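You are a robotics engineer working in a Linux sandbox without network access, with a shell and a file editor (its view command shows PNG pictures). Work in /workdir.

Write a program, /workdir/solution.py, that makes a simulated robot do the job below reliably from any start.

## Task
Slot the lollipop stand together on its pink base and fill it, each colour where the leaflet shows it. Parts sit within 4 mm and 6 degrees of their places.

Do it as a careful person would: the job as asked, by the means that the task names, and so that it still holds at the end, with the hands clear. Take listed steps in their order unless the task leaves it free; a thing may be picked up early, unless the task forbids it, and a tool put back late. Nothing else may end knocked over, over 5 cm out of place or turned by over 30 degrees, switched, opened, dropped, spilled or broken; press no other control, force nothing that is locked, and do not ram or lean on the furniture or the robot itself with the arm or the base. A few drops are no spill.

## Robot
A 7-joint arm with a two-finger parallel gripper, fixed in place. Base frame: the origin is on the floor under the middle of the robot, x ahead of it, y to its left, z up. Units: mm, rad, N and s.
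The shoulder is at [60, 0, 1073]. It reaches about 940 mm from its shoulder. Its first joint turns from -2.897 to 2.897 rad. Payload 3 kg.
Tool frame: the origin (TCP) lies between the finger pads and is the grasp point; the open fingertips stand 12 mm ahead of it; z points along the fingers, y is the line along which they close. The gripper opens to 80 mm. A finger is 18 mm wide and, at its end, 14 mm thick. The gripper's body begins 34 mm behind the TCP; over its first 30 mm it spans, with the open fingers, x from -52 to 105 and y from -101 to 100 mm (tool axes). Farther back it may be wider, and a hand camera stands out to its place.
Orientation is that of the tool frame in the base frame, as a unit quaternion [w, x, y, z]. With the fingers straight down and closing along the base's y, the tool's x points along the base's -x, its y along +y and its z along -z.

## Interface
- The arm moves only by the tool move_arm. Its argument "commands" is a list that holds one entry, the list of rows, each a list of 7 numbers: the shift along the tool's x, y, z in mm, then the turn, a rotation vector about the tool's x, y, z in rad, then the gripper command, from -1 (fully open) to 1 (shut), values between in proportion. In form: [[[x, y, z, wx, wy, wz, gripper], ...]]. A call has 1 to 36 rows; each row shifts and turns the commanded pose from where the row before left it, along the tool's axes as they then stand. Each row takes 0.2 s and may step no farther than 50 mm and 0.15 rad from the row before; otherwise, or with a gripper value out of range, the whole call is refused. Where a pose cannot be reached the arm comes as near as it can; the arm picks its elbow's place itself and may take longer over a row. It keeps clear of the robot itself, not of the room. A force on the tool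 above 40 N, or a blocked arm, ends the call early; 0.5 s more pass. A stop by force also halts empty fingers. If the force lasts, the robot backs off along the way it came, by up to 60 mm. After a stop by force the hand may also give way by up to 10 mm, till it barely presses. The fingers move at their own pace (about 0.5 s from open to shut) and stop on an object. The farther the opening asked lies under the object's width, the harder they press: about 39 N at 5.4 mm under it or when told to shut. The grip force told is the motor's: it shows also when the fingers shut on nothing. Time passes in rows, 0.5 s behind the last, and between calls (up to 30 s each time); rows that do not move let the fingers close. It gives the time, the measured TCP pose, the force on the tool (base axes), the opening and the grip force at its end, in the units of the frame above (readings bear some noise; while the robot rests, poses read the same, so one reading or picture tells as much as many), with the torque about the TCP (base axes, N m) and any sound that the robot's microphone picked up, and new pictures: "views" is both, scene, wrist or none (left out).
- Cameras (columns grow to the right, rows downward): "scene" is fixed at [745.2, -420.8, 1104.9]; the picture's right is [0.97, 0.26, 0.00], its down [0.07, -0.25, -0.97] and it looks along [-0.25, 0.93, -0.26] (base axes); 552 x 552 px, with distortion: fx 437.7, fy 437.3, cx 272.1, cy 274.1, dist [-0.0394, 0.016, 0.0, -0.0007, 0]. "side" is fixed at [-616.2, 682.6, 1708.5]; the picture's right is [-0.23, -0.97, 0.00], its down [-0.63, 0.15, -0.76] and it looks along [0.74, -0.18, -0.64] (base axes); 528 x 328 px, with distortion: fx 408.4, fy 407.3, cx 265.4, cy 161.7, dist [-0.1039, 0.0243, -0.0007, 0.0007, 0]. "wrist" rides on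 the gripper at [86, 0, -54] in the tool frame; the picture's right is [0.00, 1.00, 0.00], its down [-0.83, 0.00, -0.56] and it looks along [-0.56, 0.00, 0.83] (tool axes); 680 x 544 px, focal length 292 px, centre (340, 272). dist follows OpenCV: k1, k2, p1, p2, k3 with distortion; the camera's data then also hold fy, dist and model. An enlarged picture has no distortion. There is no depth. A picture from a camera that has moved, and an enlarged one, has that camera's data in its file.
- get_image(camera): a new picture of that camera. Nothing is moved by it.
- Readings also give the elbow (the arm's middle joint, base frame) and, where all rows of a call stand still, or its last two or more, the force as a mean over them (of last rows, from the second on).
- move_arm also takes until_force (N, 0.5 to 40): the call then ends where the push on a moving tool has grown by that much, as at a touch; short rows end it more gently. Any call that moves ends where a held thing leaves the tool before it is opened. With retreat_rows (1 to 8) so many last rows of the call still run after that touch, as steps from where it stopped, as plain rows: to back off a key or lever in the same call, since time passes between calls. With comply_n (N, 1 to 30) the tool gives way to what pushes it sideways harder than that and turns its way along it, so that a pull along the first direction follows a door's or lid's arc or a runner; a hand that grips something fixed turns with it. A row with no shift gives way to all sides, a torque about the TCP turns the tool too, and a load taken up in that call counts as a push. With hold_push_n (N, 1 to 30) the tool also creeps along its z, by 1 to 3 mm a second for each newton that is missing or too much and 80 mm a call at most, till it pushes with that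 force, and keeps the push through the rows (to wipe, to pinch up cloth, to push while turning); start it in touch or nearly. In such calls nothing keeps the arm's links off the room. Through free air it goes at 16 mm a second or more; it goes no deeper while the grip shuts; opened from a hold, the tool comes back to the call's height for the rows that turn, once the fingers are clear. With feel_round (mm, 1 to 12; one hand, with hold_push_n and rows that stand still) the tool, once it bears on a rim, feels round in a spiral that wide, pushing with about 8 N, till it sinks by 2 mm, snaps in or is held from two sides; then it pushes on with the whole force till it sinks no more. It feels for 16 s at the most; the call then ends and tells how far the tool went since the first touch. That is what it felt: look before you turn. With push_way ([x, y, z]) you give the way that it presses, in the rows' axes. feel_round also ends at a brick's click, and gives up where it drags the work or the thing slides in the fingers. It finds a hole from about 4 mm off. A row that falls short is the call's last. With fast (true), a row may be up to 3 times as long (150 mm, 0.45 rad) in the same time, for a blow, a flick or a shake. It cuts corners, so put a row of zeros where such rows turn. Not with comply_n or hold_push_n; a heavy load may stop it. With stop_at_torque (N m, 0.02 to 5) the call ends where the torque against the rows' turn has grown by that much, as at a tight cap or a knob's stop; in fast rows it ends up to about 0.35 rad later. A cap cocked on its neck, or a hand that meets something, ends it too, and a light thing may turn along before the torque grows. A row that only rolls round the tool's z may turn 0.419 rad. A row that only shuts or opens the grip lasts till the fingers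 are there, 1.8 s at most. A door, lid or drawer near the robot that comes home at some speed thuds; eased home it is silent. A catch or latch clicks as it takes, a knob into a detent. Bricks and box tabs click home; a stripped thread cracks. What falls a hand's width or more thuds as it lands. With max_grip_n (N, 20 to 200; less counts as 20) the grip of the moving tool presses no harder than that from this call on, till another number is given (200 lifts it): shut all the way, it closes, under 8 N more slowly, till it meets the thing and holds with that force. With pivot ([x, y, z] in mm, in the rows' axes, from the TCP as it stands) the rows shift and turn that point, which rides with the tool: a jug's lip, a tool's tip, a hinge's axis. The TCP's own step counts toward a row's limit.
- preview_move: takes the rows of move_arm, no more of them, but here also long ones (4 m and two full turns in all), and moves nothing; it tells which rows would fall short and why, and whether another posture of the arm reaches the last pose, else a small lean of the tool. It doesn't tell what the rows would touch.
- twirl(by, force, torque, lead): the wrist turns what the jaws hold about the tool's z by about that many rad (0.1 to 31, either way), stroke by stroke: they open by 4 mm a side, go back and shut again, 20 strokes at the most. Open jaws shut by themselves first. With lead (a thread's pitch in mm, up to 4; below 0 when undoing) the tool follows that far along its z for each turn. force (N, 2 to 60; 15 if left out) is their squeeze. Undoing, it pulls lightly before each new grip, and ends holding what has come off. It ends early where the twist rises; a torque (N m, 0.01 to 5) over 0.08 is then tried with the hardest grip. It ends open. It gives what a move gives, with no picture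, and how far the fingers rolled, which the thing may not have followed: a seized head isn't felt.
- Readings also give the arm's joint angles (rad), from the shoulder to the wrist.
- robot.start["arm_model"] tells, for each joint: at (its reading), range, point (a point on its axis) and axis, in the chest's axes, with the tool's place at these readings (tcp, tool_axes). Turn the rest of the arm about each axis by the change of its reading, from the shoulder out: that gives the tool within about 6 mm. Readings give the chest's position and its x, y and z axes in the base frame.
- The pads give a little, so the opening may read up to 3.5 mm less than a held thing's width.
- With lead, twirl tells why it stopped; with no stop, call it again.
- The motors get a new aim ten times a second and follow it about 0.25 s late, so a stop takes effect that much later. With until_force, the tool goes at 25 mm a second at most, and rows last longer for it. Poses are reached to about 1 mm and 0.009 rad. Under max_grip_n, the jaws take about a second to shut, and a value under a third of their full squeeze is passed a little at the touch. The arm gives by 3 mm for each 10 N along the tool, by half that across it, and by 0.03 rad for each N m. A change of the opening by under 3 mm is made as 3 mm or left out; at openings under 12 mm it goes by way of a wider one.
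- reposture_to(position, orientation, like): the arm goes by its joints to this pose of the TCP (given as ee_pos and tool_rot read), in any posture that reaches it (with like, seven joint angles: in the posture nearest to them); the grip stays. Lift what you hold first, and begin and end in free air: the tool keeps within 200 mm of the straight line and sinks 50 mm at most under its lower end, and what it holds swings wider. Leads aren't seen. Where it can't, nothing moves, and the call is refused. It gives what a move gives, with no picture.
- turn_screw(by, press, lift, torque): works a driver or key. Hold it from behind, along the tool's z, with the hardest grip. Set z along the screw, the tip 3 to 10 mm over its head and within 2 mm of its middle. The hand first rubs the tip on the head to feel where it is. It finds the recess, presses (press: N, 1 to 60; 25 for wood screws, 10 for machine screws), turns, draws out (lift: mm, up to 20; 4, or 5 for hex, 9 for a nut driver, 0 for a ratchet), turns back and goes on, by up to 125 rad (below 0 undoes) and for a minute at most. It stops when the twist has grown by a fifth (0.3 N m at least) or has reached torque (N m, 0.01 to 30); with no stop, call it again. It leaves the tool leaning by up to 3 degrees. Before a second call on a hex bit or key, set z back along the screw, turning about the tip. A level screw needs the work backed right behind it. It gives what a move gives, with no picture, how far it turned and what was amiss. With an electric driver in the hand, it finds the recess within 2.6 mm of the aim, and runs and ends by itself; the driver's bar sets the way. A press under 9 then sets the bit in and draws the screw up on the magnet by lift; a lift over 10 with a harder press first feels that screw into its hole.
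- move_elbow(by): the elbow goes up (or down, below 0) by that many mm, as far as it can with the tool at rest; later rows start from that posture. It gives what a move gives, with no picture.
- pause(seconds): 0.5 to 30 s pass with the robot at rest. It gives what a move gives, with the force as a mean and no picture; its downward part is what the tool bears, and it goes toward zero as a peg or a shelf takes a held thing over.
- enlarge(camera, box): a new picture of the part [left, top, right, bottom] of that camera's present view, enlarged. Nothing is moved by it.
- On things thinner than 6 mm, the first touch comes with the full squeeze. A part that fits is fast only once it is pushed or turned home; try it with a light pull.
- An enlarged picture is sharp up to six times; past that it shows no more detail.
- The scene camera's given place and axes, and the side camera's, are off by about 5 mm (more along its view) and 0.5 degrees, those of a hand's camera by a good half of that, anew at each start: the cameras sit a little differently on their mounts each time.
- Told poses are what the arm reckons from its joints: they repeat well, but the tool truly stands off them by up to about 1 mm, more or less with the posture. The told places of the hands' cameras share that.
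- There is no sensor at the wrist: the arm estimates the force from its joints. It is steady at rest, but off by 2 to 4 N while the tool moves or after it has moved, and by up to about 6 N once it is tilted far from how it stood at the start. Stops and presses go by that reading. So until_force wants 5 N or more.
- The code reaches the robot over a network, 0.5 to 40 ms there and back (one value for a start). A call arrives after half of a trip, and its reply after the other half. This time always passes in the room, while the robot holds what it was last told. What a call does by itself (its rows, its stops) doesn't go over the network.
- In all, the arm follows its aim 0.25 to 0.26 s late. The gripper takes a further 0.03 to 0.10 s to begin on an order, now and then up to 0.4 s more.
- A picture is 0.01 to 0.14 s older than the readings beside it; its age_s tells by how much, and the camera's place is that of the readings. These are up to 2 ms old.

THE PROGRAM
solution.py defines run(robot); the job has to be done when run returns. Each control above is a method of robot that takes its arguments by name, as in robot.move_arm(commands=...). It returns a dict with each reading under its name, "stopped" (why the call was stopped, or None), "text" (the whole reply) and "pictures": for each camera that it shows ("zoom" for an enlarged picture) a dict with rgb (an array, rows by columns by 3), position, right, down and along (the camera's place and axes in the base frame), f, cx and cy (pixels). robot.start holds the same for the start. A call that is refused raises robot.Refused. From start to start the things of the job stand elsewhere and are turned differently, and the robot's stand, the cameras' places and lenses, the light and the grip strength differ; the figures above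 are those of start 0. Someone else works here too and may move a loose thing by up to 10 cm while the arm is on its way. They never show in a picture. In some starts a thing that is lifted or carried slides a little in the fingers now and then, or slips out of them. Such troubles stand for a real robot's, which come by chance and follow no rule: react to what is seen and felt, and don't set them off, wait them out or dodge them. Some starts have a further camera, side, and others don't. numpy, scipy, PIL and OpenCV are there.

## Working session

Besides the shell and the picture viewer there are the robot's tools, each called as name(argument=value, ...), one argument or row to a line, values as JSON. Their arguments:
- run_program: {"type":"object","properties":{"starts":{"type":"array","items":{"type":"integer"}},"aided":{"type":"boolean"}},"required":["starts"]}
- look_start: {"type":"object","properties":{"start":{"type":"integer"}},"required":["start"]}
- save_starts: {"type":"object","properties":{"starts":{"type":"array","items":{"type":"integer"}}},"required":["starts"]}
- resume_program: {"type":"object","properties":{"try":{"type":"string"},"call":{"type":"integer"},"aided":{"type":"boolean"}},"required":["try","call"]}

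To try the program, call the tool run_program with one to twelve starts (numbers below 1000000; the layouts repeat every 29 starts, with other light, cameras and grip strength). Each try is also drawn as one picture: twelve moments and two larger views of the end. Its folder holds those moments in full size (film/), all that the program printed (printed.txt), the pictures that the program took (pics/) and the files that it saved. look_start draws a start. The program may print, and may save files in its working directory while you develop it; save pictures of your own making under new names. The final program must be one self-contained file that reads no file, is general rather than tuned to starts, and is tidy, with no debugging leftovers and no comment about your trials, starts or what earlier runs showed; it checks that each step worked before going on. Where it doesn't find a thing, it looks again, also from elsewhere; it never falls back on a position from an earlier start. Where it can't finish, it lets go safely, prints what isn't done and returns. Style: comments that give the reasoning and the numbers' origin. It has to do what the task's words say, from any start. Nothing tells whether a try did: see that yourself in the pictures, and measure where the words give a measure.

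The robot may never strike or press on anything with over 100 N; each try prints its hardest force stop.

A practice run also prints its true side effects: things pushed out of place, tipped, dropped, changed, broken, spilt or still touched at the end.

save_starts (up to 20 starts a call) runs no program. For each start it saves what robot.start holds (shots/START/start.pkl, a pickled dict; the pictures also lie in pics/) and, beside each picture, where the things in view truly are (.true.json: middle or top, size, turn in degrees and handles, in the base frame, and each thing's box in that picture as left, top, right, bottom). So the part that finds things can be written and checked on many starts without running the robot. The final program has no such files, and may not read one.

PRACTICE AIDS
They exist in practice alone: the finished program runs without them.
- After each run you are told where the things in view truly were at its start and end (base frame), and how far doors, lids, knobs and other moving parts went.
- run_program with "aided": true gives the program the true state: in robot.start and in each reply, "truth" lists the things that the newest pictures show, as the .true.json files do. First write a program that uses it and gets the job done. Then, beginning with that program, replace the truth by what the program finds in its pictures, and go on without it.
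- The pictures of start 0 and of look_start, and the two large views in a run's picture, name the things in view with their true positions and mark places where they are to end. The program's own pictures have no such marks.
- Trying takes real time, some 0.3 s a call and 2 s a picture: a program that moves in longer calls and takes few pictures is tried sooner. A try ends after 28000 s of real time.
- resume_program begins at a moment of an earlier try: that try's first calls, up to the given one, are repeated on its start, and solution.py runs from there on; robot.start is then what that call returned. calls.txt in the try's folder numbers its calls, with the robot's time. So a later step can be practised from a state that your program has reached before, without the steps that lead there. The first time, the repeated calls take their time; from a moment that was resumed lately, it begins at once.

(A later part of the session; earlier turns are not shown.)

```bash
cd /workdir && cat src/a_geometry.py src/b_kinematics.py src/c_shapes.py
```

```text
"""Slots the lollipop stand together on its pink base and fills it as the leaflet shows.

The hand camera surveys the table and is calibrated on the base. Every part is then found by fitting its edges to
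the pictures, taken with a grip that suits both where it lies and where it goes, measured again in the hand against
the stand, lowered by touch and checked. The order is the leaflet's: sides, rails, card, back row, front row.

Units are mm and rad. A pose is a 4 x 4 matrix, in the base frame unless its name says otherwise.
"""
import contextlib
import functools
import itertools
import typing

import cv2
import numpy as np
from numpy.linalg import inv, norm
from scipy.spatial.transform import Rotation

X, Y, Z = np.eye(3)
DEG = np.pi / 180


class Stuck(Exception):
    """The job cannot be taken further."""


class Retry(Exception):
    """This attempt at a step failed; look again and make another. The views are those that showed the trouble."""

    def __init__(self, message, *views):
        super().__init__(message)
        self.views = list(views)


# ---------------------------------------------------------------------------------------------------------------------
# Geometry
# ---------------------------------------------------------------------------------------------------------------------

def shift(*vector):
    pose = np.eye(4)
    pose[:3, 3] = np.ravel(vector)
    return pose


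def turn(rotation_vector):
    pose = np.eye(4)
    pose[:3, :3] = cv2.Rodrigues(np.array(rotation_vector, float))[0]
    return pose


def turn_of(pose):
    return Rotation.from_matrix(pose[..., :3, :3]).as_rotvec()


def carry(pose, points):
    return np.asarray(points, float) @ pose[:3, :3].T + pose[:3, 3]


def unit(vectors):
    return vectors / np.maximum(norm(vectors, axis=-1, keepdims=True), 1e-9)


def heading(vector):
    return np.arctan2(vector[1], vector[0])


def level(angle):
    return np.array([np.cos(angle), np.sin(angle), 0.0])


def swing(a, b):
    """The least turn that takes direction a to direction b."""
    axis = np.cross(a, b)
    return turn(unit(axis) * np.arctan2(norm(axis), a @ b))


def apart(a, b):
    """Distance and angle between two poses."""
    return norm(a[:3, 3] - b[:3, 3]), norm(turn_of(inv(a) @ b))


def box(x0, x1, y0, y1, z0, z1, coat=0.0):
    """A box is the pose of its middle, its half sizes and the thickness of a rounded coat all about it."""
    low, high = np.array([x0, y0, z0], float), np.array([x1, y1, z1], float)
    return shift((low + high) / 2), np.abs(high - low) / 2, coat


def moved(pose, boxes):
    return [(pose @ middle, half, coat) for middle, half, coat in boxes]


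def balls_in(boxes, radius):
    """Rows of x, y, z, radius that fill the boxes, so densely that no panel or stick passes between them."""
    balls = []
    for middle, half, coat in boxes:
        r = min(radius, half.min())
        axes = [np.linspace(r - h, h - r, int(np.ceil(2 * (h - r) / (1.5 * radius))) + 1) for h in half]
        centres = carry(middle, list(itertools.product(*axes)))
        balls.append(np.c_[centres, np.full(len(centres), r + coat)])
    return np.vstack(balls)


def room_round(centres, radii, boxes):
    """Least gap between any ball and any box, for each set of balls in centres (sets, balls, 3)."""
    room = np.full(len(centres), 200.0)
    centres = centres.astype(np.float32)
    flat = centres.reshape(-1, 3)
    low, high = flat.min(0) - radii.max() - 60, flat.max(0) + radii.max() + 60
    for middle, half, coat in boxes:
        extent = np.abs(middle[:3, :3]) @ half
        if np.any(middle[:3, 3] + extent < low) or np.any(middle[:3, 3] - extent > high):
            continue
        into = inv(middle).astype(np.float32)
        beyond = np.maximum(np.abs(into[:3, :3] @ flat.T + into[:3, 3:]) - half.astype(np.float32)[:, None], 0)
        gaps = np.sqrt((beyond * beyond).sum(0)).reshape(centres.shape[:2]) - radii - coat
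        room = np.minimum(room, gaps.min(1))
    return room


def hidden(points, eye, boxes, grow=0.0):
    """Which of the points lie in or behind one of the boxes, as seen from the eye."""
    blocked = np.zeros(len(points), bool)
    for middle, half, coat in boxes:
        into = inv(middle)
        start = carry(into, points).T
        ray = carry(into, eye)[:, None] - start + 1e-9
        size = (half + 0.9 * coat + grow)[:, None]
        a, b = (-size - start) / ray, (size - start) / ray
        enter, leave = np.minimum(a, b).max(0), np.maximum(a, b).min(0)
        blocked |= (enter < leave) & (leave > 0) & (enter < 1)
    return blocked


# ---------------------------------------------------------------------------------------------------------------------
# The arm's build
# ---------------------------------------------------------------------------------------------------------------------

DOWN = turn(np.pi * Y)  # fingers down, camera towards the base frame's -x

# The hand in the tool frame, from its data sheet and from enlarged pictures of it.
PALM = box(-19, 19, -102, 104, -127, -34)
BACK_BOX = box(-52, -30, -16, 16, -80, -43)
HAND_BALLS = np.vstack([
    balls_in([PALM], 13), balls_in([BACK_BOX], 6),
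    [[92, 0, -65, 21], [70, 0, -77, 9], [55, 0, -84, 9], [40, 0, -91, 9]],  # camera and stalk
    [[0, 0, -130, 48], [0, 0, -170, 50], [0, 0, -215, 56], [0, -68, -128, 25]]])  # flange and wrist


def finger_boxes(opening):
    inner = opening / 2
    return [b for s in (1, -1) for b in (box(-9, 9, s * inner, s * (inner + 14), -6, 12),
                                         box(-10, 10, s * (inner + 9), s * (inner + 20), -14, -6),
                                         box(-11, 11, s * (inner + 12), s * (inner + 26), -36, -14))]


@functools.lru_cache
def hand_balls(opening):
    fingers = finger_boxes(opening)
    return np.vstack([HAND_BALLS, balls_in(fingers[0::3], 3.5), balls_in(fingers[1::3] + fingers[2::3], 6)])


def about(axis, angles):
    """Rotation matrices about the y (1) or z (2) axis."""
    i, j = (axis + 1) % 3, (axis + 2) % 3
    matrices = np.zeros(np.shape(angles) + (3, 3))
    matrices[..., axis, axis] = 1
    matrices[..., i, i] = matrices[..., j, j] = np.cos(angles)
    matrices[..., j, i] = np.sin(angles)
    matrices[..., i, j] = -np.sin(angles)
    return matrices


class Kinematics:
    """The chain of arm_model with all joints turned to zero: they then turn about z and y in alternation."""
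    AXES = (2, 1, 2, 1, 2, 1, 2)
    UPPER_ARM, FOREARM, WRIST = np.array([82.5, 0, 316]), np.array([-82.5, 0, 384]), np.array([-88.0, 0, 207])
    STRAIGHT_ELBOW = np.arctan2(82.5, 316) + np.arctan2(82.5, 384)

    def __init__(self, start):
        self.shoulder = np.add(start["chest position"], start["arm_model"]["point"][0])
        self.low, self.high = np.array(start["arm_model"]["range"], float).T
        self.low[3] = self.STRAIGHT_ELBOW + 0.1  # a straight arm can no longer correct outwards

    def forward(self, postures):
        """Tool poses, and a point on and the direction of each joint's axis, for rows of joint angles."""
        postures = np.atleast_2d(postures)
        links = {2: self.UPPER_ARM, 3: self.FOREARM, 5: self.WRIST}
        frame, point = np.eye(3), np.tile(self.shoulder, (len(postures), 1))
        points, axes = [], []
        for joint, axis in enumerate(self.AXES):
            frame = frame @ about(axis, postures[:, joint])
            points.append(point)
            axes.append(frame[:, :, axis])
            if joint in links:
                point = point + frame @ links[joint]
        tools = np.tile(np.eye(4), (len(postures), 1, 1))
        tools[:, :3, :3], tools[:, :3, 3] = frame, point
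        return tools, np.stack(points, 1), np.stack(axes, 1)

    def slack(self, postures):
        return np.minimum(postures - self.low, self.high - postures).min(-1)

    def postures(self, tool):
        """All postures that reach a tool pose, in closed form for each of many angles of the last joint."""
        q7 = np.arange(self.low[6], self.high[6], 0.04)
        frame6 = tool[:3, :3] @ about(2, -q7)
        wrist = tool[:3, 3] - frame6 @ self.WRIST - self.shoulder
        upper, fore = norm(self.UPPER_ARM), norm(self.FOREARM)
        bend = ((wrist ** 2).sum(1) - upper ** 2 - fore ** 2) / (2 * upper * fore)
        q4 = self.STRAIGHT_ELBOW + np.arccos(np.clip(bend, -1, 1))
        # The line from shoulder to wrist is known in the forearm's frame and in the hand's: joints 5 and 6 join them.
        line4 = about(1, -q4) @ self.UPPER_ARM + self.FOREARM
        line6 = np.einsum("nji,nj->ni", frame6, wrist)
        share = line4[:, 2] / np.maximum(np.hypot(line6[:, 0], line6[:, 2]), 1e-9)
        keep = np.repeat(np.flatnonzero((np.abs(bend) < 1) & (np.abs(share) < 1)), 2)
        q7, q4, frame6, line4, line6, share = (a[keep] for a in (q7, q4, frame6, line4, line6, share))
        q6 = np.arccos(share) * (-1.0) ** np.arange(len(keep)) - np.arctan2(line6[:, 0], line6[:, 2])
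        line5 = np.einsum("nij,nj->ni", about(1, q6), line6)
        q5 = heading(line4.T) - heading(line5.T)
        frame3 = frame6 @ about(1, -q6) @ about(2, -q5) @ about(1, -q4)
        q1, q2 = heading(frame3[:, :, 2].T), np.arccos(np.clip(frame3[:, 2, 2], -1, 1))
        q3 = np.arctan2(frame3[:, 2, 1], -frame3[:, 2, 0])
        postures = np.vstack([np.c_[q1, q2, q3, q4, q5, q6, q7], np.c_[q1 + np.pi, -q2, q3 + np.pi, q4, q5, q6, q7]])
        postures = (postures - self.low) % (2 * np.pi) + self.low
        return postures[self.slack(postures) > 0.08]

    def jacobians(self, postures):
        """Tool poses, and how they follow the joints; shifts are in units of 300 mm, to weigh about like turns."""
        tools, points, axes = self.forward(postures)
        shifts = np.cross(axes, tools[:, None, :3, 3] - points) / 300
        return tools, np.concatenate([shifts, axes], 2).transpose(0, 2, 1)

    def follow(self, posture, goal):
        """The posture in which a straight move to the goal ends, or None if it runs into a joint's limit."""
        for _ in range(60):
            (tool,), (jacobian,) = self.jacobians(posture)
            error = np.r_[(goal[:3, 3] - tool[:3, 3]) / 300, turn_of(goal @ inv(tool))]
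            if norm(error) < 2e-4:
                return posture
            error *= min(1, 0.08 / norm(error))
            posture = posture + jacobian.T @ np.linalg.solve(jacobian @ jacobian.T + 1e-3 * np.eye(6), error)
            if self.slack(posture) < 0.02:
                break
        return None

    def bend_to(self, postures, points):
        """Nearby postures that put the TCP at the points, with the tool not turned by much."""
        weights, firsts, first_tools = np.array([1, 1, 1, 0.15, 0.15, 0.15]), postures, self.forward(postures)[0]
        for _ in range(20):
            tools, jacobians = self.jacobians(postures)
            errors = np.c_[(points - tools[:, :3, 3]) / 300, turn_of(first_tools @ inv(tools))] * weights
            weighted = (jacobians * weights[:, None]).transpose(0, 2, 1)
            steps = np.linalg.solve(weighted @ weighted.transpose(0, 2, 1) + 0.03 * np.eye(7),
                                    weighted @ errors[..., None] + 0.005 * (firsts - postures)[..., None])[..., 0]
            steps *= 0.2 / np.maximum(norm(steps, axis=1, keepdims=True), 0.2)
            postures = np.clip(postures + steps, self.low + 0.12, self.high - 0.12)
        return postures

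    def strain(self, postures):
        """A cost that grows near joint limits, near singular postures and as the elbow sinks or swings back."""
        near_limit = np.maximum(0, 1 - np.minimum(postures - self.low, self.high - postures) / 0.4)
        agility = np.linalg.svd(self.jacobians(postures)[1], compute_uv=False)[:, -1]
        elbow_height = self.forward(postures)[1][:, 3, 2] - self.shoulder[2]
        return (3 * (near_limit ** 2).sum(1) + 6 * np.maximum(0, 1 - agility / 0.2) ** 2
                + (330 - elbow_height) / 300 + 0.25 * postures[:, 2] ** 2)

    def arm_balls(self, postures):
        """Tool poses, and balls round elbow, forearm and wrist, whose motor stands out along joint 6."""
        tools, points, axes = self.forward(postures)
        elbow, wrist = points[:, 3], points[:, 4]
        centres = [elbow, wrist, wrist + 70 * axes[:, 5], wrist - 70 * axes[:, 5]]
        centres += [wrist - back * axes[:, 4] for back in (90, 180, 270, 360)]
        return tools, np.stack(centres, 1), np.array([105, 62, 60, 60, 85, 75, 70, 70.0])


# ---------------------------------------------------------------------------------------------------------------------
# The kit. Sizes are measured in enlarged pictures of the parts. Each part's origin is the middle of its underside, with
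# x along its length; a lollipop's is the middle of its ball, with the stick pointing down.
# ---------------------------------------------------------------------------------------------------------------------

BASE_HEIGHT, SLOT_X, SLOT_DEPTH = 24.0, 92.0, 14.0
SIDE_HEIGHT, POST_X, POST_WIDTH, FORK_X, FORK_FLOOR = 175.0, 48.5, 33.0, 48.0, 150.0
SEATS = ((6.0, 85.0), (-42.0, 40.0))  # middle and height of a side's back and front seat for a rail
LIP_HEIGHT = 10.0
RAIL_WIDTH, RAIL_HEIGHT, RAIL_NOTCH, HOLE_XS, HOLE_DEPTH = 30.0, 22.0, 5.0, (-56.0, 0.0, 56.0), 18.0
CARD_HEIGHT, CARD_THICKNESS, CARD_NOTCH = 92.0, 3.0, 12.0
BALL_RADIUS, FRILL_RADIUS, STICK_RADIUS, STICK_START, STICK_END = 13.6, 6.2, 1.9, 22.3, 77.5
GROOVE_YS, GROOVE_FLOOR, HOLDER_HEIGHT = (-44.0, 0.0, 44.0), 6.0, 26.0
SHEET_LEAN = np.arccos(265 / 297)  # an A3 sheet whose top stands 265 mm high
SHEET = turn(-SHEET_LEAN * X)  # the sheet in the leaflet's frame: x to the reader's right, z up the page
FLAVOURS = ("red", "yellow", "green")


def edge(start, end, normal_a, normal_b):
    """Samples of a convex edge: rows of place, direction and the normals of the two faces that meet in it."""
    start, end = np.array(start, float), np.array(end, float)
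    count = int(max(2, 2.5 * np.sqrt(norm(end - start))))  # short edges get more than their share: they fix the ends
    places = start + np.outer((np.arange(count) + 1) / (count + 1), end - start)
    return np.hstack([places, np.tile(np.r_[unit(end - start), normal_a, normal_b], (count, 1))])


def prism(outline, thickness):
    """Edges of a panel in the xz plane, from its outline taken anticlockwise."""
    corners = np.insert(np.array(outline, float), 1, 0, axis=1)
    half, edges = thickness / 2 * Y, []
    for before, here, after in zip(np.roll(corners, 1, 0), corners, np.roll(corners, -1, 0)):
        behind, ahead = np.cross(Y, unit(here - before)), np.cross(Y, unit(after - here))
        edges += [edge(here + s * half, after + s * half, ahead, s * Y) for s in (1, -1)]
        if behind @ (after - here) < 0:
            edges.append(edge(here - half, here + half, behind, ahead))
    return np.vstack(edges)


def slab(length, width, top, bottom=0):
    return prism([(-length / 2, bottom), (length / 2, bottom), (length / 2, top), (-length / 2, top)], width)


def notched(height, half_notch, depth):
    """Outline of a part, 216 mm long, whose two notches go over the sides."""
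    notch = [(-half_notch, 0), (-half_notch, depth), (half_notch, depth), (half_notch, 0)]
    return [(-108, 0), *[(at + x, z) for at in (-SLOT_X, SLOT_X) for x, z in notch],
            (108, 0), (108, height), (-108, height)]


def rim(corners, lean):
    """Edges round an opening, taken anticlockwise from above, whose wall leans out by that much from upright."""
    return np.vstack([edge(a, b, Z, np.cos(lean) * np.cross(Z, unit(b - a)) + np.sin(lean) * Z)
                      for a, b in zip(corners, np.roll(corners, -1, 0))])


class Shape:
    """What a kind of thing looks like (colour, edges) and what room it takes (boxes, balls)."""

    def __init__(self, name, colour, boxes, edges=None, least_score=1.2):
        self.name, self.colour, self.boxes, self.edges = name, colour, boxes, edges
        self.balls = balls_in(boxes, 8)
        self.inside = self.balls[::1 + len(self.balls) // 150, :3]
        self.least_score = least_score  # share of the edges seen plus share of the inside that has the colour

    def outline(self, eye):
        """Places, directions and outward normals of the edges that face the eye; creases have no outward normal."""
        places, directions, a, b = np.split(self.edges, 4, axis=1)
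        sees_a, sees_b = (((eye - places) * normal).sum(1) > 0 for normal in (a, b))
        shown = (sees_a | sees_b) & ~hidden(places, eye, self.boxes, grow=-1.3)
        return places[shown], directions[shown], ((a + b) * (sees_a ^ sees_b)[:, None])[shown]


class Part(Shape):
    """A shape whose feet meet the stand while still entry above their place, and find their way in from play off."""

    def __init__(self, *shape, feet, entry, play):
        super().__init__(*shape)
        self.feet, self.entry, self.play = np.array(feet, float), entry, play


class Lollipop(Part):
    PROFILE = ([(18 - down, down, -1) for down in (9, 10.3, 11.6, 13)]  # radius, way down from the ball's middle, slope
               + [(0.44 * down - 3, down, 0.44) for down in (17, 19, 21)]
               + [(STICK_RADIUS, down, 0) for down in np.linspace(STICK_START + 4, STICK_END - 4, 9)])

    def __init__(self, colour):
        super().__init__(colour + " lollipop", colour, [
            box(0, 0, 0, 0, 0, 0, BALL_RADIUS), box(0, 0, 0, 0, -18, -18, 7),
            box(0, 0, 0, 0, STICK_RADIUS - STICK_END, -STICK_START, STICK_RADIUS)],
            feet=[-STICK_END * Z], entry=HOLE_DEPTH, play=2)
        self.balls = balls_in(self.boxes, 3)
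        self.inside = 9 * unit(np.array(list(itertools.product((-1, 0, 1), repeat=3))))

    def outline(self, eye):
        """The limbs of the ball, of the wrapper's neck and of the stick, the frill's rim and the stick's end."""
        across = unit(np.cross(Z, eye))
        around = np.arange(0, 360, 9)[:, None] * DEG
        lean = BALL_RADIUS / norm(eye)
        ring = np.cos(around) * across + np.sin(around) * np.cross(unit(eye), across)
        normals = np.sqrt(max(0, 1 - lean ** 2)) * ring + lean * unit(eye)
        rows = [np.r_[BALL_RADIUS * n, unit(np.cross(n, eye)), n] for n in normals if n[2] > -0.45]
        for (radius, down, flare), s in itertools.product(self.PROFILE, (1, -1)):
            facing = (radius - flare * (eye[2] + down)) / max(norm(eye[:2]), 1)  # where the eye's ray grazes the cone
            if abs(facing) < 0.6:
                spoke = facing * np.cross(across, Z) + s * np.sqrt(1 - facing ** 2) * across
                rows.append(np.r_[radius * spoke - down * Z, unit(Z - flare * spoke), unit(spoke + flare * Z)])
        height = unit(eye + STICK_START * Z)[2]
        if abs(height) < 0.35:  # the crimped rim makes a clean line only when it is seen nearly edge on
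            for angle in np.array([-55, -45, -35, -25, 25, 35, 45, 55]) * DEG:
                spoke = np.cos(angle) * np.copysign(1, height) * np.cross(across, Z) + np.sin(angle) * across
                rows.append(np.r_[FRILL_RADIUS * spoke - STICK_START * Z, np.cross(Z, spoke), -Z])
        end = (STICK_RADIUS - STICK_END) * Z
        beyond = -unit(np.cross(eye - end, across))
        for angle in np.linspace(-0.6, 0.6, 7):
            n = np.cos(angle) * beyond + np.sin(angle) * across
            rows.append(np.r_[end + STICK_RADIUS * n, unit(np.cross(n, eye - end)), n])
        places, directions, normals = np.split(np.array(rows), 3, axis=1)
        rays = unit(eye - places)
        behind_ball = (norm(np.cross(places, rays), axis=1) < BALL_RADIUS + 1) & ((places * rays).sum(1) < -5)
        return places[~behind_ball], directions[~behind_ball], normals[~behind_ball]


BASE = Shape("base", "pink", [box(-118, 118, -78, 78, 0, BASE_HEIGHT)], np.vstack(
    [slab(236, 156, BASE_HEIGHT, 4)]  # it stands on feet
    + [rim(np.array([[3.4, -65.5, 0], [3.4, 65.5, 0], [-3.4, 65.5, 0], [-3.4, -65.5, 0]]) + [x, 0, BASE_HEIGHT - 0.8], 0)
       for x in (-SLOT_X, SLOT_X)]))  # the dark of a slot begins below its chamfer
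SIDE = Part("side", "wood", [
    box(-65, 65, -3, 3, 0, 40), box(-65, -57.5, -3, 3, 30, 50), box(-26.5, -10, -3, 3, 30, 50),
    box(-18, 65, -3, 3, 30, 85), box(-18, -9.5, -3, 3, 75, 95), box(21.5, 40, -3, 3, 75, 95),
    box(32, 65, -3, 3, 75, 150), box(32, 46, -3, 3, 140, 175), box(50, 65, -3, 3, 140, 175)], prism([
        (-65, 0), (65, 0), (65, 175), (51.7, 175), (50, 172), (50, 150), (46, 150), (46, 172), (44.3, 175), (32, 175),
        (32, 95), (23, 95), (21.5, 92.5), (21.5, 85), (-9.5, 85), (-9.5, 92.5), (-11, 95), (-18, 95), (-18, 50),
        (-25, 50), (-26.5, 47.5), (-26.5, 40), (-57.5, 40), (-57.5, 47.5), (-59, 50), (-65, 50)], 6),
    feet=[-65 * X, 65 * X], entry=SLOT_DEPTH, play=1.5)
RAIL = Part("rail", "white", [box(-108, 108, -15, 15, 0, RAIL_HEIGHT)], np.vstack(
    [prism(notched(RAIL_HEIGHT, 3.5, RAIL_NOTCH), RAIL_WIDTH)]
    + [rim(np.array([3.9 * level(a) + [x, 0, RAIL_HEIGHT] for a in np.arange(0, 360, 30) * DEG]), 45 * DEG)
       for x in HOLE_XS]),
    feet=[-SLOT_X * X, SLOT_X * X], entry=LIP_HEIGHT + RAIL_NOTCH, play=1)
CARD = Part("card", "blue", [box(-108, 108, -1.5, 1.5, 0, CARD_HEIGHT)],
            prism(notched(CARD_HEIGHT, 3.7, CARD_NOTCH), CARD_THICKNESS), 0.65,
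            feet=[-SLOT_X * X, SLOT_X * X], entry=SIDE_HEIGHT - FORK_FLOOR + CARD_NOTCH, play=1)
HOLDER = Shape("panel holder", "wood", [box(-115, 115, -62, 62, 0, HOLDER_HEIGHT)],
               slab(230, 124, HOLDER_HEIGHT), 0.9)
BLOCK = Shape("drilled block", "wood", [box(-90, 90, -55, 55, 0, 28)], slab(180, 110, 28))
LEAFLET = Shape("leaflet", "white", moved(SHEET, [box(-210, 210, 0, 4, 0, 297)]),
                (slab(420, 1, 297).reshape(-1, 3) @ SHEET[:3, :3].T).reshape(-1, 12))
LOLLIPOPS = {colour: Lollipop(colour) for colour in FLAVOURS}
KIT = {LEAFLET: 1, SIDE: 2, RAIL: 2, CARD: 1, **dict.fromkeys(LOLLIPOPS.values(), 2)}


class Thing:
    """One thing on the table, in the hand or in the stand."""

    def __init__(self, shape, pose):
        self.shape, self.pose = shape, pose

    @property
    def boxes(self):
        return moved(self.pose, self.shape.boxes)

    @property
    def middle(self):
        return carry(self.pose, self.shape.balls[:, :3].mean(0))


def lying(thing, height):
    """The nearest pose in which a thing lies on a level surface: on its underside, or on ball and stick's end."""
    up = Z
    if isinstance(thing.shape, Lollipop):
        dip = np.arcsin((BALL_RADIUS - STICK_RADIUS) / (STICK_END - STICK_RADIUS))
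        up, height = np.cos(dip) * level(heading(thing.pose[:3, 2])) + np.sin(dip) * Z, height + BALL_RADIUS
    return shift(*thing.pose[:2, 3], height) @ swing(thing.pose[:3, 2], up) @ shift(-thing.pose[:3, 3]) @ thing.pose


def boxes_of(things, but=()):
    return [b for thing in things if thing not in but for b in thing.boxes]
```

```bash
cd /workdir && cat src/d_vision.py
```

```text
# ---------------------------------------------------------------------------------------------------------------------
# Pictures, and fitting shapes to them
# ---------------------------------------------------------------------------------------------------------------------

# Middle and half width of the hue (degrees), least and greatest saturation and least brightness, under white light.
COLOURS = {"pink": (338, 12, 0.40, 1.1, 0.10), "red": (359, 11, 0.22, 1.1, 0.10), "yellow": (52, 13, 0.25, 1.1, 0.15),
           "green": (120, 35, 0.20, 1.1, 0.06), "wood": (29, 11, 0.27, 0.80, 0.10), "blue": (207, 16, 0.55, 1.1, 0.10),
           "table": (210, 25, 0.13, 0.50, 0.10), "white": (0, 200, -0.1, 0.17, 0.50)}


def ramp(value, width):
    return np.clip(0.5 + value / width, 0, 1)


def likeness(rgb, colour):
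    """How well each pixel fits a colour's name, from 0 to 1."""
    hue, saturation, value = cv2.split(cv2.cvtColor(rgb, cv2.COLOR_RGB2HSV))
    middle, half, least, most, dimmest = COLOURS[colour]
    return (ramp(half - np.abs((hue - middle + 180) % 360 - 180), 6) * ramp(saturation - least, 0.08)
            * ramp(most - saturation, 0.08) * ramp(value - dimmest, 0.5 * dimmest))


class Camera:
    """What has to be learnt of a camera at each start: its colour cast, and how it sits off its told place."""

    def __init__(self):
        self.gains, self.offset = np.ones(3, np.float32), np.eye(4)


class View:
    """A picture without distortion, with the boxes (hand, held part) that stood before the camera."""

    def __init__(self, picture, camera, screens=()):
        self.camera, self.screens, self.raw = camera, list(screens), picture["rgb"]
        self.told = shift(picture["position"])
        self.told[:3, :3] = Rotation.from_matrix(np.c_[picture["right"], picture["down"], picture["along"]]).as_matrix()
        self.focal = picture["f"]
        self.centre = np.array([picture["cx"], picture["cy"]]) - 0.5  # from the picture's corner to array indices
        balanced = np.minimum(self.raw * (camera.gains / np.float32(255)), 1)  # keeps an overexposed white white
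        self.rgb = cv2.GaussianBlur(balanced, (0, 0), 0.7)

    @property
    def pose(self):
        return self.told @ self.camera.offset

    def pixels_of(self, ahead):
        """Pixels of points that are given in the camera's frame."""
        return self.centre + self.focal * ahead[..., :2] / np.maximum(ahead[..., 2:], 1e-3)

    def project(self, points):
        return self.pixels_of(carry(inv(self.pose), points))

    def at_height(self, pixel, height):
        ray = self.pose[:3, :3] @ np.r_[(pixel - self.centre) / self.focal, 1]
        return self.pose[:3, 3] + np.multiply.outer((height - self.pose[2, 3]) / min(ray[2], -1e-3), ray)

    def shows(self, points, screens=()):
        pixels = self.project(points)
        shown = np.all((pixels > 3) & (pixels < np.array(self.rgb.shape[1::-1]) - 4), axis=-1)
        shown[shown] = ~hidden(points[shown], self.pose[:3, 3], self.screens, grow=1.5)
        shown[shown] = ~hidden(points[shown], self.pose[:3, 3], screens, grow=-0.3)
        return shown

    def sample(self, pixels):
        pixels = np.clip(pixels, -9, 9999).astype(np.float32)
        return cv2.remap(self.rgb, pixels[..., 0], pixels[..., 1], cv2.INTER_LINEAR, borderMode=cv2.BORDER_REPLICATE)


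class Sighting:
    """The steps in colour that one view shows near the expected edges of one thing."""
    CHOICES = 5

    def __init__(self, view, shape, pose, screens):
        self.view, self.shape = view, shape
        places, directions, outward = shape.outline(carry(inv(pose), view.pose[:3, 3]))
        pixels = view.project(carry(pose, places))
        along = view.project(carry(pose, places + 0.1 * directions)) - pixels
        scale = view.focal / norm(carry(pose, places) - view.pose[:3, 3], axis=1)
        keep = view.shows(carry(pose, places), screens) & (norm(along, axis=1) > 0.01 * scale)  # not seen end on
        self.places, self.pixels, self.along = places[keep], pixels[keep], unit(along[keep])
        self.normals = self.along[:, ::-1] * [1, -1]
        out = ((view.project(carry(pose, self.places + 0.1 * outward[keep])) - self.pixels) * self.normals).sum(1)
        self.normals[out < 0] *= -1
        self.on_outline = outward[keep].any(1)

    def search(self, reach):
        """Notes, for each edge sample, the strongest few steps within its reach (pixels) across the edge."""
        offsets = np.arange(-np.ceil(reach.max()) - 3, np.ceil(reach.max()) + 3.1, 0.5)
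        lines = self.pixels[:, None] + offsets[:, None] * self.normals[:, None]
        profile = sum(self.view.sample(lines + aside * self.along[:, None]) for aside in (-1, 0, 1)) / 3
        own = likeness(profile, self.shape.colour)
        if isinstance(self.shape, Lollipop):  # stick and print are white
            own = np.maximum(own * (self.places[:, 2:] > -STICK_START - 1), likeness(1.5 * profile, "white"))
        inside, outside = own[:, :-8], own[:, 8:]
        step = norm(profile[:, 3:] - profile[:, :-3], axis=2)
        step = (step[:, 1:] + step[:, :-1]) / 2
        before, here, after = step[:, 1:-3], step[:, 2:-2], step[:, 3:-1]
        # A sharpening camera rings beside a strong step, so weak neighbours of one do not count.
        peak = (here > before) & (here >= after) & (here > 0.3 * cv2.dilate(here, np.ones((1, 13), np.uint8)))
        peak &= np.abs(offsets[4:-4]) <= reach[:, None]
        contrast = here / (0.15 + profile[:, 4:-4].max(2))
        strength = peak * contrast ** 2 / (contrast ** 2 + 0.06 ** 2)
        strength *= np.where(self.on_outline[:, None], 0.3 + 0.3 * inside + 0.4 * inside * (1 - outside), 0.6)
        places = offsets[4:-4] + 0.25 * (after - before) / np.maximum(2 * here - before - after, 1e-6) * peak
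        best = np.argsort(-strength, axis=1)[:, :self.CHOICES]
        self.steps, self.strengths, self.coloured = (np.take_along_axis(a, best, 1) for a in (places, strength, inside))

    def offsets(self, camera_from_thing):
        return ((self.view.pixels_of(carry(camera_from_thing, self.places)) - self.pixels) * self.normals).sum(1)


class Fit:
    """Finds the values, in units of their spread, at which the expected edges lie best on the seen ones.

    arrange(values) gives the pose of each of the shapes, and may also set the camera's offset. support is the share
    of the expected edges that were seen, for the direction of motion in which that share is least: a rail that has
    slid along itself fails by its ends. colour is the share of the seen outline with the right colour inside.
    """

    def __init__(self, shapes, views, arrange, count, screens=()):
        self.values, self.share, self.support, self.colour, self.samples = np.zeros(count), 0.0, 0.0, 0.0, 0
        self.closeness = 0.0
        for widest, starts in ((60, 40), (12, 8), (2.5, 1)):
            poses = arrange(self.values)
            sightings = []
            for index, view in itertools.product(range(len(shapes)), views):
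                others = [b for k, shape in enumerate(shapes) if k != index for b in moved(poses[k], shape.boxes)]
                sighting = Sighting(view, shapes[index], poses[index], [*screens, *others])
                if len(sighting.places):
                    sightings.append((index, sighting))
            self.samples = sum(len(s.places) for _, s in sightings)
            if self.samples < 15:
                self.share = self.support = 0.0
                break
            slopes = self.slopes(sightings, arrange)
            for (_, sighting), slope in zip(sightings, slopes):
                sighting.search(np.clip(2.5 * norm(slope, axis=1) + 2, 0, widest))
            self.settle([s for _, s in sightings], np.vstack(slopes), starts, widest)
        self.poses = arrange(self.values)

    def slopes(self, sightings, arrange):
        """How far each edge sample moves across its edge for a unit of each value."""
        columns = []
        for nudge in np.eye(len(self.values)) * 0.01:
            poses = arrange(self.values + nudge)
            columns.append([s.offsets(inv(s.view.pose) @ poses[index]) / 0.01 for index, s in sightings])
        return [np.stack(of_sighting, 1) for of_sighting in zip(*columns)]

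    def settle(self, sightings, slopes, starts, widest):
        """From several starts at once: share each sample among its steps, solve, and narrow the sharing."""
        steps, strengths, coloured, on_outline = (np.concatenate([getattr(s, name) for s in sightings])
                                                  for name in ("steps", "strengths", "coloured", "on_outline"))
        identity = np.eye(len(self.values))
        changes = np.random.default_rng(0).normal(size=(starts, len(identity))) * (np.arange(starts) > 0)[:, None]
        alike = max(1, len(steps) / 60)  # neighbouring samples err alike, so they count as about 60 in all
        first = np.clip(0.5 * np.median(norm(slopes, axis=1)), 1, widest / 3)
        for width in np.r_[np.geomspace(first, 0.6, 9), 0.6, 0.6]:
            errors = steps - (changes @ slopes.T)[:, :, None]
            pull = strengths * np.exp(-0.5 * (errors / width) ** 2)
            share = pull / (pull.sum(2, keepdims=True) + 0.15) / (alike * width ** 2)
            normal = (slopes.T * share.sum(2)[:, None, :]) @ slopes + identity
            wanted = (share * errors).sum(2) @ slopes - (self.values + changes)
            changes = changes + np.linalg.solve(normal, wanted[..., None])[..., 0]
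        best = np.argmax(pull.max(2).sum(1) / alike - 0.15 * ((self.values + changes) ** 2).sum(1))
        self.values, self.closeness = self.values + changes[best], pull[best].max(1).mean()
        matched = (np.abs(errors[best]) < 1.3) & (strengths > 0.12)
        seen, due = matched.any(1), matched.any(1) | on_outline  # a crease may be lit so evenly that it does not show
        told, possible = (slopes[k].T @ slopes[k] + 4 * alike * identity for k in (seen, due))
        self.share = seen.sum() / max(due.sum(), 1)
        self.support = min(np.linalg.eigvals(inv(possible) @ told).real.min(), self.share)
        self.colour = (coloured * matched).max(1)[on_outline].sum() / max((seen & on_outline).sum(), 1)

    @property
    def pose(self):
        return self.poses[0]

    @property
    def good(self):
        return self.support > 0.42 and self.colour > 0.3


def fit_things(things, views, shifts, turns, screens=(), frame=None):
    """Fits things as one body that may be off by about shifts (mm) and turns (rad) along and about a frame's axes."""
    frame = shift(things[0].middle) if frame is None else frame
    spread = np.r_[np.broadcast_to(shifts, 3), np.broadcast_to(turns, 3)]
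    local = [inv(frame) @ thing.pose for thing in things]

    def arrange(values):
        change = frame @ shift((values * spread)[:3]) @ turn((values * spread)[3:])
        return [change @ pose for pose in local]

    return Fit([thing.shape for thing in things], views, arrange, 6, screens)


def calibrate(camera, base, views):
    """Fits the base and the camera's offset (told as about 3 mm and 0.3 degrees) to views from all round."""
    spread = np.array([6, 6, 6, 0.002, 0.002, 0.04, 3, 3, 4, 0.006, 0.006, 0.006])

    def arrange(values):
        place, lean, offset, twist = np.split(values * spread, 4)
        camera.offset = shift(offset) @ turn(twist)
        return [base.pose @ shift(place) @ turn(lean)]

    return Fit([BASE], views, arrange, 12)
```

```bash
cd /workdir && cat src/e_finding.py
```

```text
# ---------------------------------------------------------------------------------------------------------------------
# Finding things whose places are not known
# ---------------------------------------------------------------------------------------------------------------------

def blobs(view, colour, closing=3):
    """Area, middle and box of each patch of a colour, the largest first."""
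    mask = (likeness(view.rgb, colour) > 0.5).astype(np.uint8)
    mask = cv2.morphologyEx(mask, cv2.MORPH_CLOSE, cv2.getStructuringElement(cv2.MORPH_ELLIPSE, (closing, closing)))
    count, _, stats, middles = cv2.connectedComponentsWithStats(mask)
    return sorted(((stats[k, 4], middles[k], stats[k, :4]) for k in range(1, count)), key=lambda blob: -blob[0])


def base_rays(views):
    """Eye and direction towards the base, for each view that shows a large pink patch whole."""
    rays = []
    for view in views:
        for area, middle, (left, top, width, height) in blobs(view, "pink", 7)[:1]:
            if area > 2500 and min(left, top) > 0 and left + width < view.rgb.shape[1]:
                eye = view.pose[:3, 3]
                rays.append((eye, unit(view.at_height(middle, eye[2] - 100) - eye)))
    return rays


def meeting_point(rays):
    across = [np.eye(3) - np.outer(direction, direction) for _, direction in rays]
    return np.linalg.solve(sum(across), sum(a @ eye for a, (eye, _) in zip(across, rays)))


class Plan:
    """The views' colours laid on a level plane. What lies in that plane is sharp, and all else smears."""
    CELL = 4.0

    def __init__(self, views, middle, half_size, height):
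        ticks = np.arange(-half_size, half_size + 1, self.CELL)
        self.points = np.stack([*np.meshgrid(ticks + middle[0], ticks + middle[1]),
                                np.full((len(ticks),) * 2, float(height))], -1)
        self.layers = [(view.sample(view.project(self.points)), view.shows(self.points)) for view in views]

    def of(self, colour):
        return (sum(likeness(rgb, colour) * shown for rgb, shown in self.layers)
                / np.maximum(sum(shown for _, shown in self.layers), 1)).astype(np.float32)

    def table_outline(self):
        count, labels, stats, _ = cv2.connectedComponentsWithStats(
            cv2.morphologyEx((self.of("table") > 0.6).astype(np.uint8), cv2.MORPH_OPEN, np.ones((5, 5), np.uint8)))
        large = [k for k in range(1, count) if stats[k, 4] > 0.05 * stats[1:, 4].max()]
        return cv2.convexHull(self.points[np.isin(labels, large)][:, :2].astype(np.float32))

    def matches(self, colours, footprint, surround, full_turn=False):
        """Level poses, the best first, at which the footprint has the colours and the rest of the surround is table."""
        evidence = sum(self.of(colour) for colour in colours) - self.of("table")
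        radius = int(norm(surround, axis=1).max() / self.CELL) + 1
        angles = np.arange(0, 360 if full_turn else 180, 4) * DEG
        scores = []
        for angle in angles:
            inner, outer = (cv2.fillPoly(np.zeros((2 * radius + 1,) * 2, np.float32), [np.int32(
                16 * (np.dot(polygon, about(2, angle)[:2, :2].T) / self.CELL + radius))], 1.0, shift=4)
                for polygon in (footprint, surround))
            ring = outer * (1 - inner)
            scores.append(cv2.filter2D(evidence, -1, 0.6 * inner / inner.sum() - 0.4 * ring / ring.sum()))
        best, which = np.max(scores, 0), np.argmax(scores, 0)
        peaks = np.argwhere((best == cv2.dilate(best, np.ones((9, 9), np.uint8))) & (best > 0.33))
        return [shift(self.points[i, j]) @ turn(angles[which[i, j]] * Z)
                for i, j in sorted(peaks, key=lambda peak: -best[tuple(peak)])[:8]]


def rectangle(length, width, ahead=0.0):
    return np.array([[1, 1], [-1, 1], [-1, -1], [1, -1]]) * [length / 2, width / 2] + [0, ahead]


class Scene:
    """All that is known to be on the table."""

    def __init__(self):
        self.table_height, self.table_outline, self.things = 0.0, None, []

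    def missing(self):
        return [shape.name for shape, count in KIT.items() if len(self.all(shape)) < count]

    def gone(self, thing, pose, views):
        """Whether the views look on where the thing would be in this pose, and show another colour there."""
        points, screens = carry(pose, thing.shape.inside), boxes_of(self.things, [thing])
        shown = sum(view.shows(points, screens).mean() for view in views)
        return shown > 0.6 and colour_share(views, points[None], thing.shape.colour, screens)[0] < 0.15

    def all(self, shape):
        return [thing for thing in self.things if thing.shape is shape]

    def from_edge(self, point):
        """How far inside the table's outline a point lies."""
        return cv2.pointPolygonTest(self.table_outline, (float(point[0]), float(point[1])), True)

    def possible(self, thing, leeway=0):
        """Whether a thing can be there: over the table, not inside another, and, if a lollipop, not afloat."""
        bearers = self.all(HOLDER) if thing.shape in (SIDE, CARD) else []
        centres = carry(thing.pose, thing.shape.balls[:, :3])
        gaps = room_round(centres[:, None], np.zeros(1), boxes_of(self.things, bearers))
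        if self.from_edge(thing.pose[:3, 3]) < -30:
            return False
        if isinstance(thing.shape, Lollipop):
            lies = min(gaps[0], centres[0, 2] - self.table_height) < BALL_RADIUS + 9 + leeway
            return gaps[0] > 6 and (lies or (thing.pose[2, 2] > 0.3 and gaps.min() < 5 + leeway))
        return np.mean(gaps < 4) < 0.08

    def locate(self, thing, views, shifts, turns):
        """Fits a thing. Far views tell little of its height, so it is taken to lie on the table if that fits as well."""
        screens = boxes_of(self.things, [thing])
        fit = fit_things([thing], views, shifts, turns, screens)
        flat = Thing(thing.shape, lying(Thing(thing.shape, fit.pose), self.table_height))
        if isinstance(thing.shape, Lollipop) and np.all(np.less(apart(flat.pose, fit.pose), (15, 0.5))):
            flat_fit = fit_things([flat], views, (3, 3, 0.5), (0.01, 0.01, 0.1), screens)
            return flat_fit if flat_fit.closeness > 0.85 * fit.closeness else fit
        return fit

    def add_best(self, shape, guesses, views, shifts, turns, count):
        """Fits the shape from each guess, and adds the best fits until there are count things of this shape."""
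        screens, scored = boxes_of(self.things), []
        for guess in guesses:
            if self.possible(Thing(shape, guess), leeway=15):
                fit = self.locate(Thing(shape, guess), views, shifts, turns)
                filled = colour_share(views, carry(fit.pose, shape.inside)[None], shape.colour, screens)[0]
                scored += [(fit.support + filled, fit)] if fit.good else []
        for score, fit in sorted(scored, key=lambda entry: -entry[0]):
            if score > shape.least_score and len(self.all(shape)) < count and self.possible(Thing(shape, fit.pose)):
                again = self.locate(Thing(shape, fit.pose), views, shifts, turns)
                self.things.append(Thing(shape, max(fit, again, key=lambda fit: fit.support).pose))

    def plan(self, views, height):
        low, high = self.table_outline.min(0)[0], self.table_outline.max(0)[0]
        return Plan(views, (low + high) / 2, (high - low).max() / 2, self.table_height + height)

    def find_slabs(self, shape, colours, views, count):
        """Things that stand flat on the table and are oblong from above."""
        if len(self.all(shape)) < count:
            length, width, height = 2 * shape.boxes[0][1]
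            tops = self.plan(views, height).matches(colours, rectangle(length, width),
                                                    rectangle(length + 40, width + 40))
            self.add_best(shape, [top @ shift(-height * Z) for top in tops], views, (6, 6, 0.5),
                          (0.003, 0.003, 0.05), count)

    def find_leaflet(self, views):
        """Only the sheet's foot lies in the table's plane: it is a white band with the table before it."""
        if not self.all(LEAFLET):
            feet = self.plan(views, 0).matches(["white"], rectangle(420, 30, 15), rectangle(480, 50, -5), True)
            self.add_best(LEAFLET, feet[:3], views, (10, 10, 1), (0.015, 0.015, 0.04), 1)

    def find_racked(self, shape, views, count):
        """Panels in the holder: slides the shape along each groove, either way round, to where its colour is."""
        for holder in self.all(HOLDER) if len(self.all(shape)) < count else []:
            inside = shape.balls[shape.balls[:, 2] > 25, :3]
            high = shape.edges[(shape.edges[:, 2] > 45) & (shape.edges[:, 10] > 0.5)]
            outside = (high[:, :3] + 10 * high[:, 6:9]) * [1, 0, 1]
            guesses = []
            for groove in GROOVE_YS:
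                poses = [holder.pose @ shift(x, groove, GROOVE_FLOOR) @ turn(angle * Z)
                         for x in range(-70, 71, 4) for angle in ((0, np.pi) if shape is SIDE else (0,))]
                within, beyond = (colour_share(views, np.array([carry(pose, points) for pose in poses]), shape.colour,
                                               boxes_of(self.all(CARD))) for points in (inside, outside))
                best = np.argmax(within - 0.5 * beyond)
                if within[best] > 0.08:  # views from straight above show little of a panel's face
                    guesses.append(poses[best])
            self.add_best(shape, guesses, views, (3, 3, 1), (0.02, 0.02, 0.02), count)

    def find_lollipops(self, colour, views, count):
        """Follows the ray through each patch of the colour to the height at which the other views show it too."""
        shape, screens, balls = LOLLIPOPS[colour], boxes_of(self.things), []
        if len(self.all(shape)) >= count:
            return
        rises = np.r_[BALL_RADIUS:190:3]
        for view in views:
            for area, middle, _ in blobs(view, colour, 5)[:12]:
                centres = view.at_height(middle, self.table_height + rises)
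                sizes = np.pi * (view.focal * BALL_RADIUS / carry(inv(view.pose), centres)[:, 2]) ** 2
                likely = (area > 0.3 * sizes) & (area < 5 * sizes) & view.shows(centres, screens)
                likely &= room_round(centres[:, None], np.zeros(1), screens) > 8
                if likely.any() and self.from_edge(centres[likely][-1]) > -150:
                    share = colour_share(views, centres[:, None] + shape.inside, colour, screens) * likely - rises / 1500
                    if share.max() > 0.3:
                        balls.append((share.max(), centres[np.argmax(share)]))
        centres = []
        for _, centre in sorted(balls, key=lambda ball: -ball[0]):
            if all(norm(centre - other) > 15 for other in centres) and self.from_edge(centre) > -30:
                centres.append(centre)
        guesses = [shift(centre - 3 * way) @ swing(-Z, way)  # the wrapper's frill draws the patch towards the stick
                   for centre in centres[:6] for way in self.stick_ways(centre, views)]
        self.add_best(shape, guesses, views, 3, 0.1, count)

    def stick_ways(self, centre, views):
        """The likeliest directions of a ball's stick: those of a white line that is brighter than its two flanks."""
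        ways = np.array([np.cos(dip) * level(angle) - np.sin(dip) * Z for dip in np.arange(-21, 91, 6) * DEG
                         for angle in np.arange(0, 360, 3 / max(np.cos(dip), 0.05)) * DEG])
        ways = ways[centre[2] + STICK_END * ways[:, 2] > self.table_height - 12]
        points = centre + ways[:, None] * np.linspace(STICK_START + 4, STICK_END - 4, 10)[:, None]
        total, seen = np.zeros(len(ways)), np.zeros(len(ways))
        for view in views:
            pixels, shown = view.project(points), view.shows(points, boxes_of(self.things))
            flank = unit(pixels[:, -1:] - pixels[:, :1])[..., ::-1] * [1, -1] * (
                7 * view.focal / norm(centre - view.pose[:3, 3]))
            white = [view.sample(pixels + aside * flank).min(2) for aside in (-1, -0.25, 0, 0.25, 1)]
            ridge = np.max(white[1:4], 0) - np.maximum(white[0], white[4])
            total, seen = total + (np.clip(ridge, -0.02, 0.15) * shown).sum(1), seen + shown.sum(1)
        scores, chosen = total / (seen + 0.2 * seen.max() + 1), []
        for index in np.argsort(-scores)[:200]:
            if scores[index] > 0.4 * scores.max() and all(ways[index] @ way < np.cos(20 * DEG) for way in chosen):
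                chosen.append(ways[index])
        return chosen[:3]

    def find_missing(self, views):
        """Large things come first, since they hide smaller ones and bear prints that look like them."""
        self.find_leaflet(views)
        self.find_slabs(HOLDER, ["wood", "blue"], views, 1)
        self.find_slabs(BLOCK, ["wood"], views, 1)
        self.find_racked(CARD, views, 1)
        self.find_racked(SIDE, views, 2)
        self.find_slabs(RAIL, ["white"], views, 2)
        for colour in FLAVOURS:
            self.find_lollipops(colour, views, 2)


def colour_share(views, points, colour, screens):
    """For each set of points (sets, points, 3), the share of their sightings that have the colour."""
    total, seen = np.zeros(len(points)), np.zeros(len(points))
    for view in views:
        shown = view.shows(points, screens)
        total += (likeness(view.sample(view.project(points)), colour) * shown).sum(1)
        seen += shown.sum(1)
    return total / (seen + 0.5 * points.shape[1])  # a glimpse of a few points proves little


def read_leaflet(leaflet, views):
    """The colours of the back and the front row, from the left, or None if the views do not show them clearly.

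    The leaflet's last panel shows the stand from above, card at the top, with the balls at these places on the page.
    """
    spots = np.array([[carry(leaflet.pose @ SHEET, [x + dx, 0, z + dz]) for dx in (-2, 0, 2) for dz in (-2, 0, 2)]
                      for z in (67, 48) for x in (130, 151.5, 173)])
    shares = np.array([colour_share(views, spots, colour, []) for colour in FLAVOURS])
    colours, (_, second, first) = [FLAVOURS[k] for k in shares.argmax(0)], np.sort(shares, 0)
    if np.all(first > 2 * second + 0.1) and sorted(colours) == sorted(2 * FLAVOURS):
        return colours[:3], colours[3:]
    return None
```

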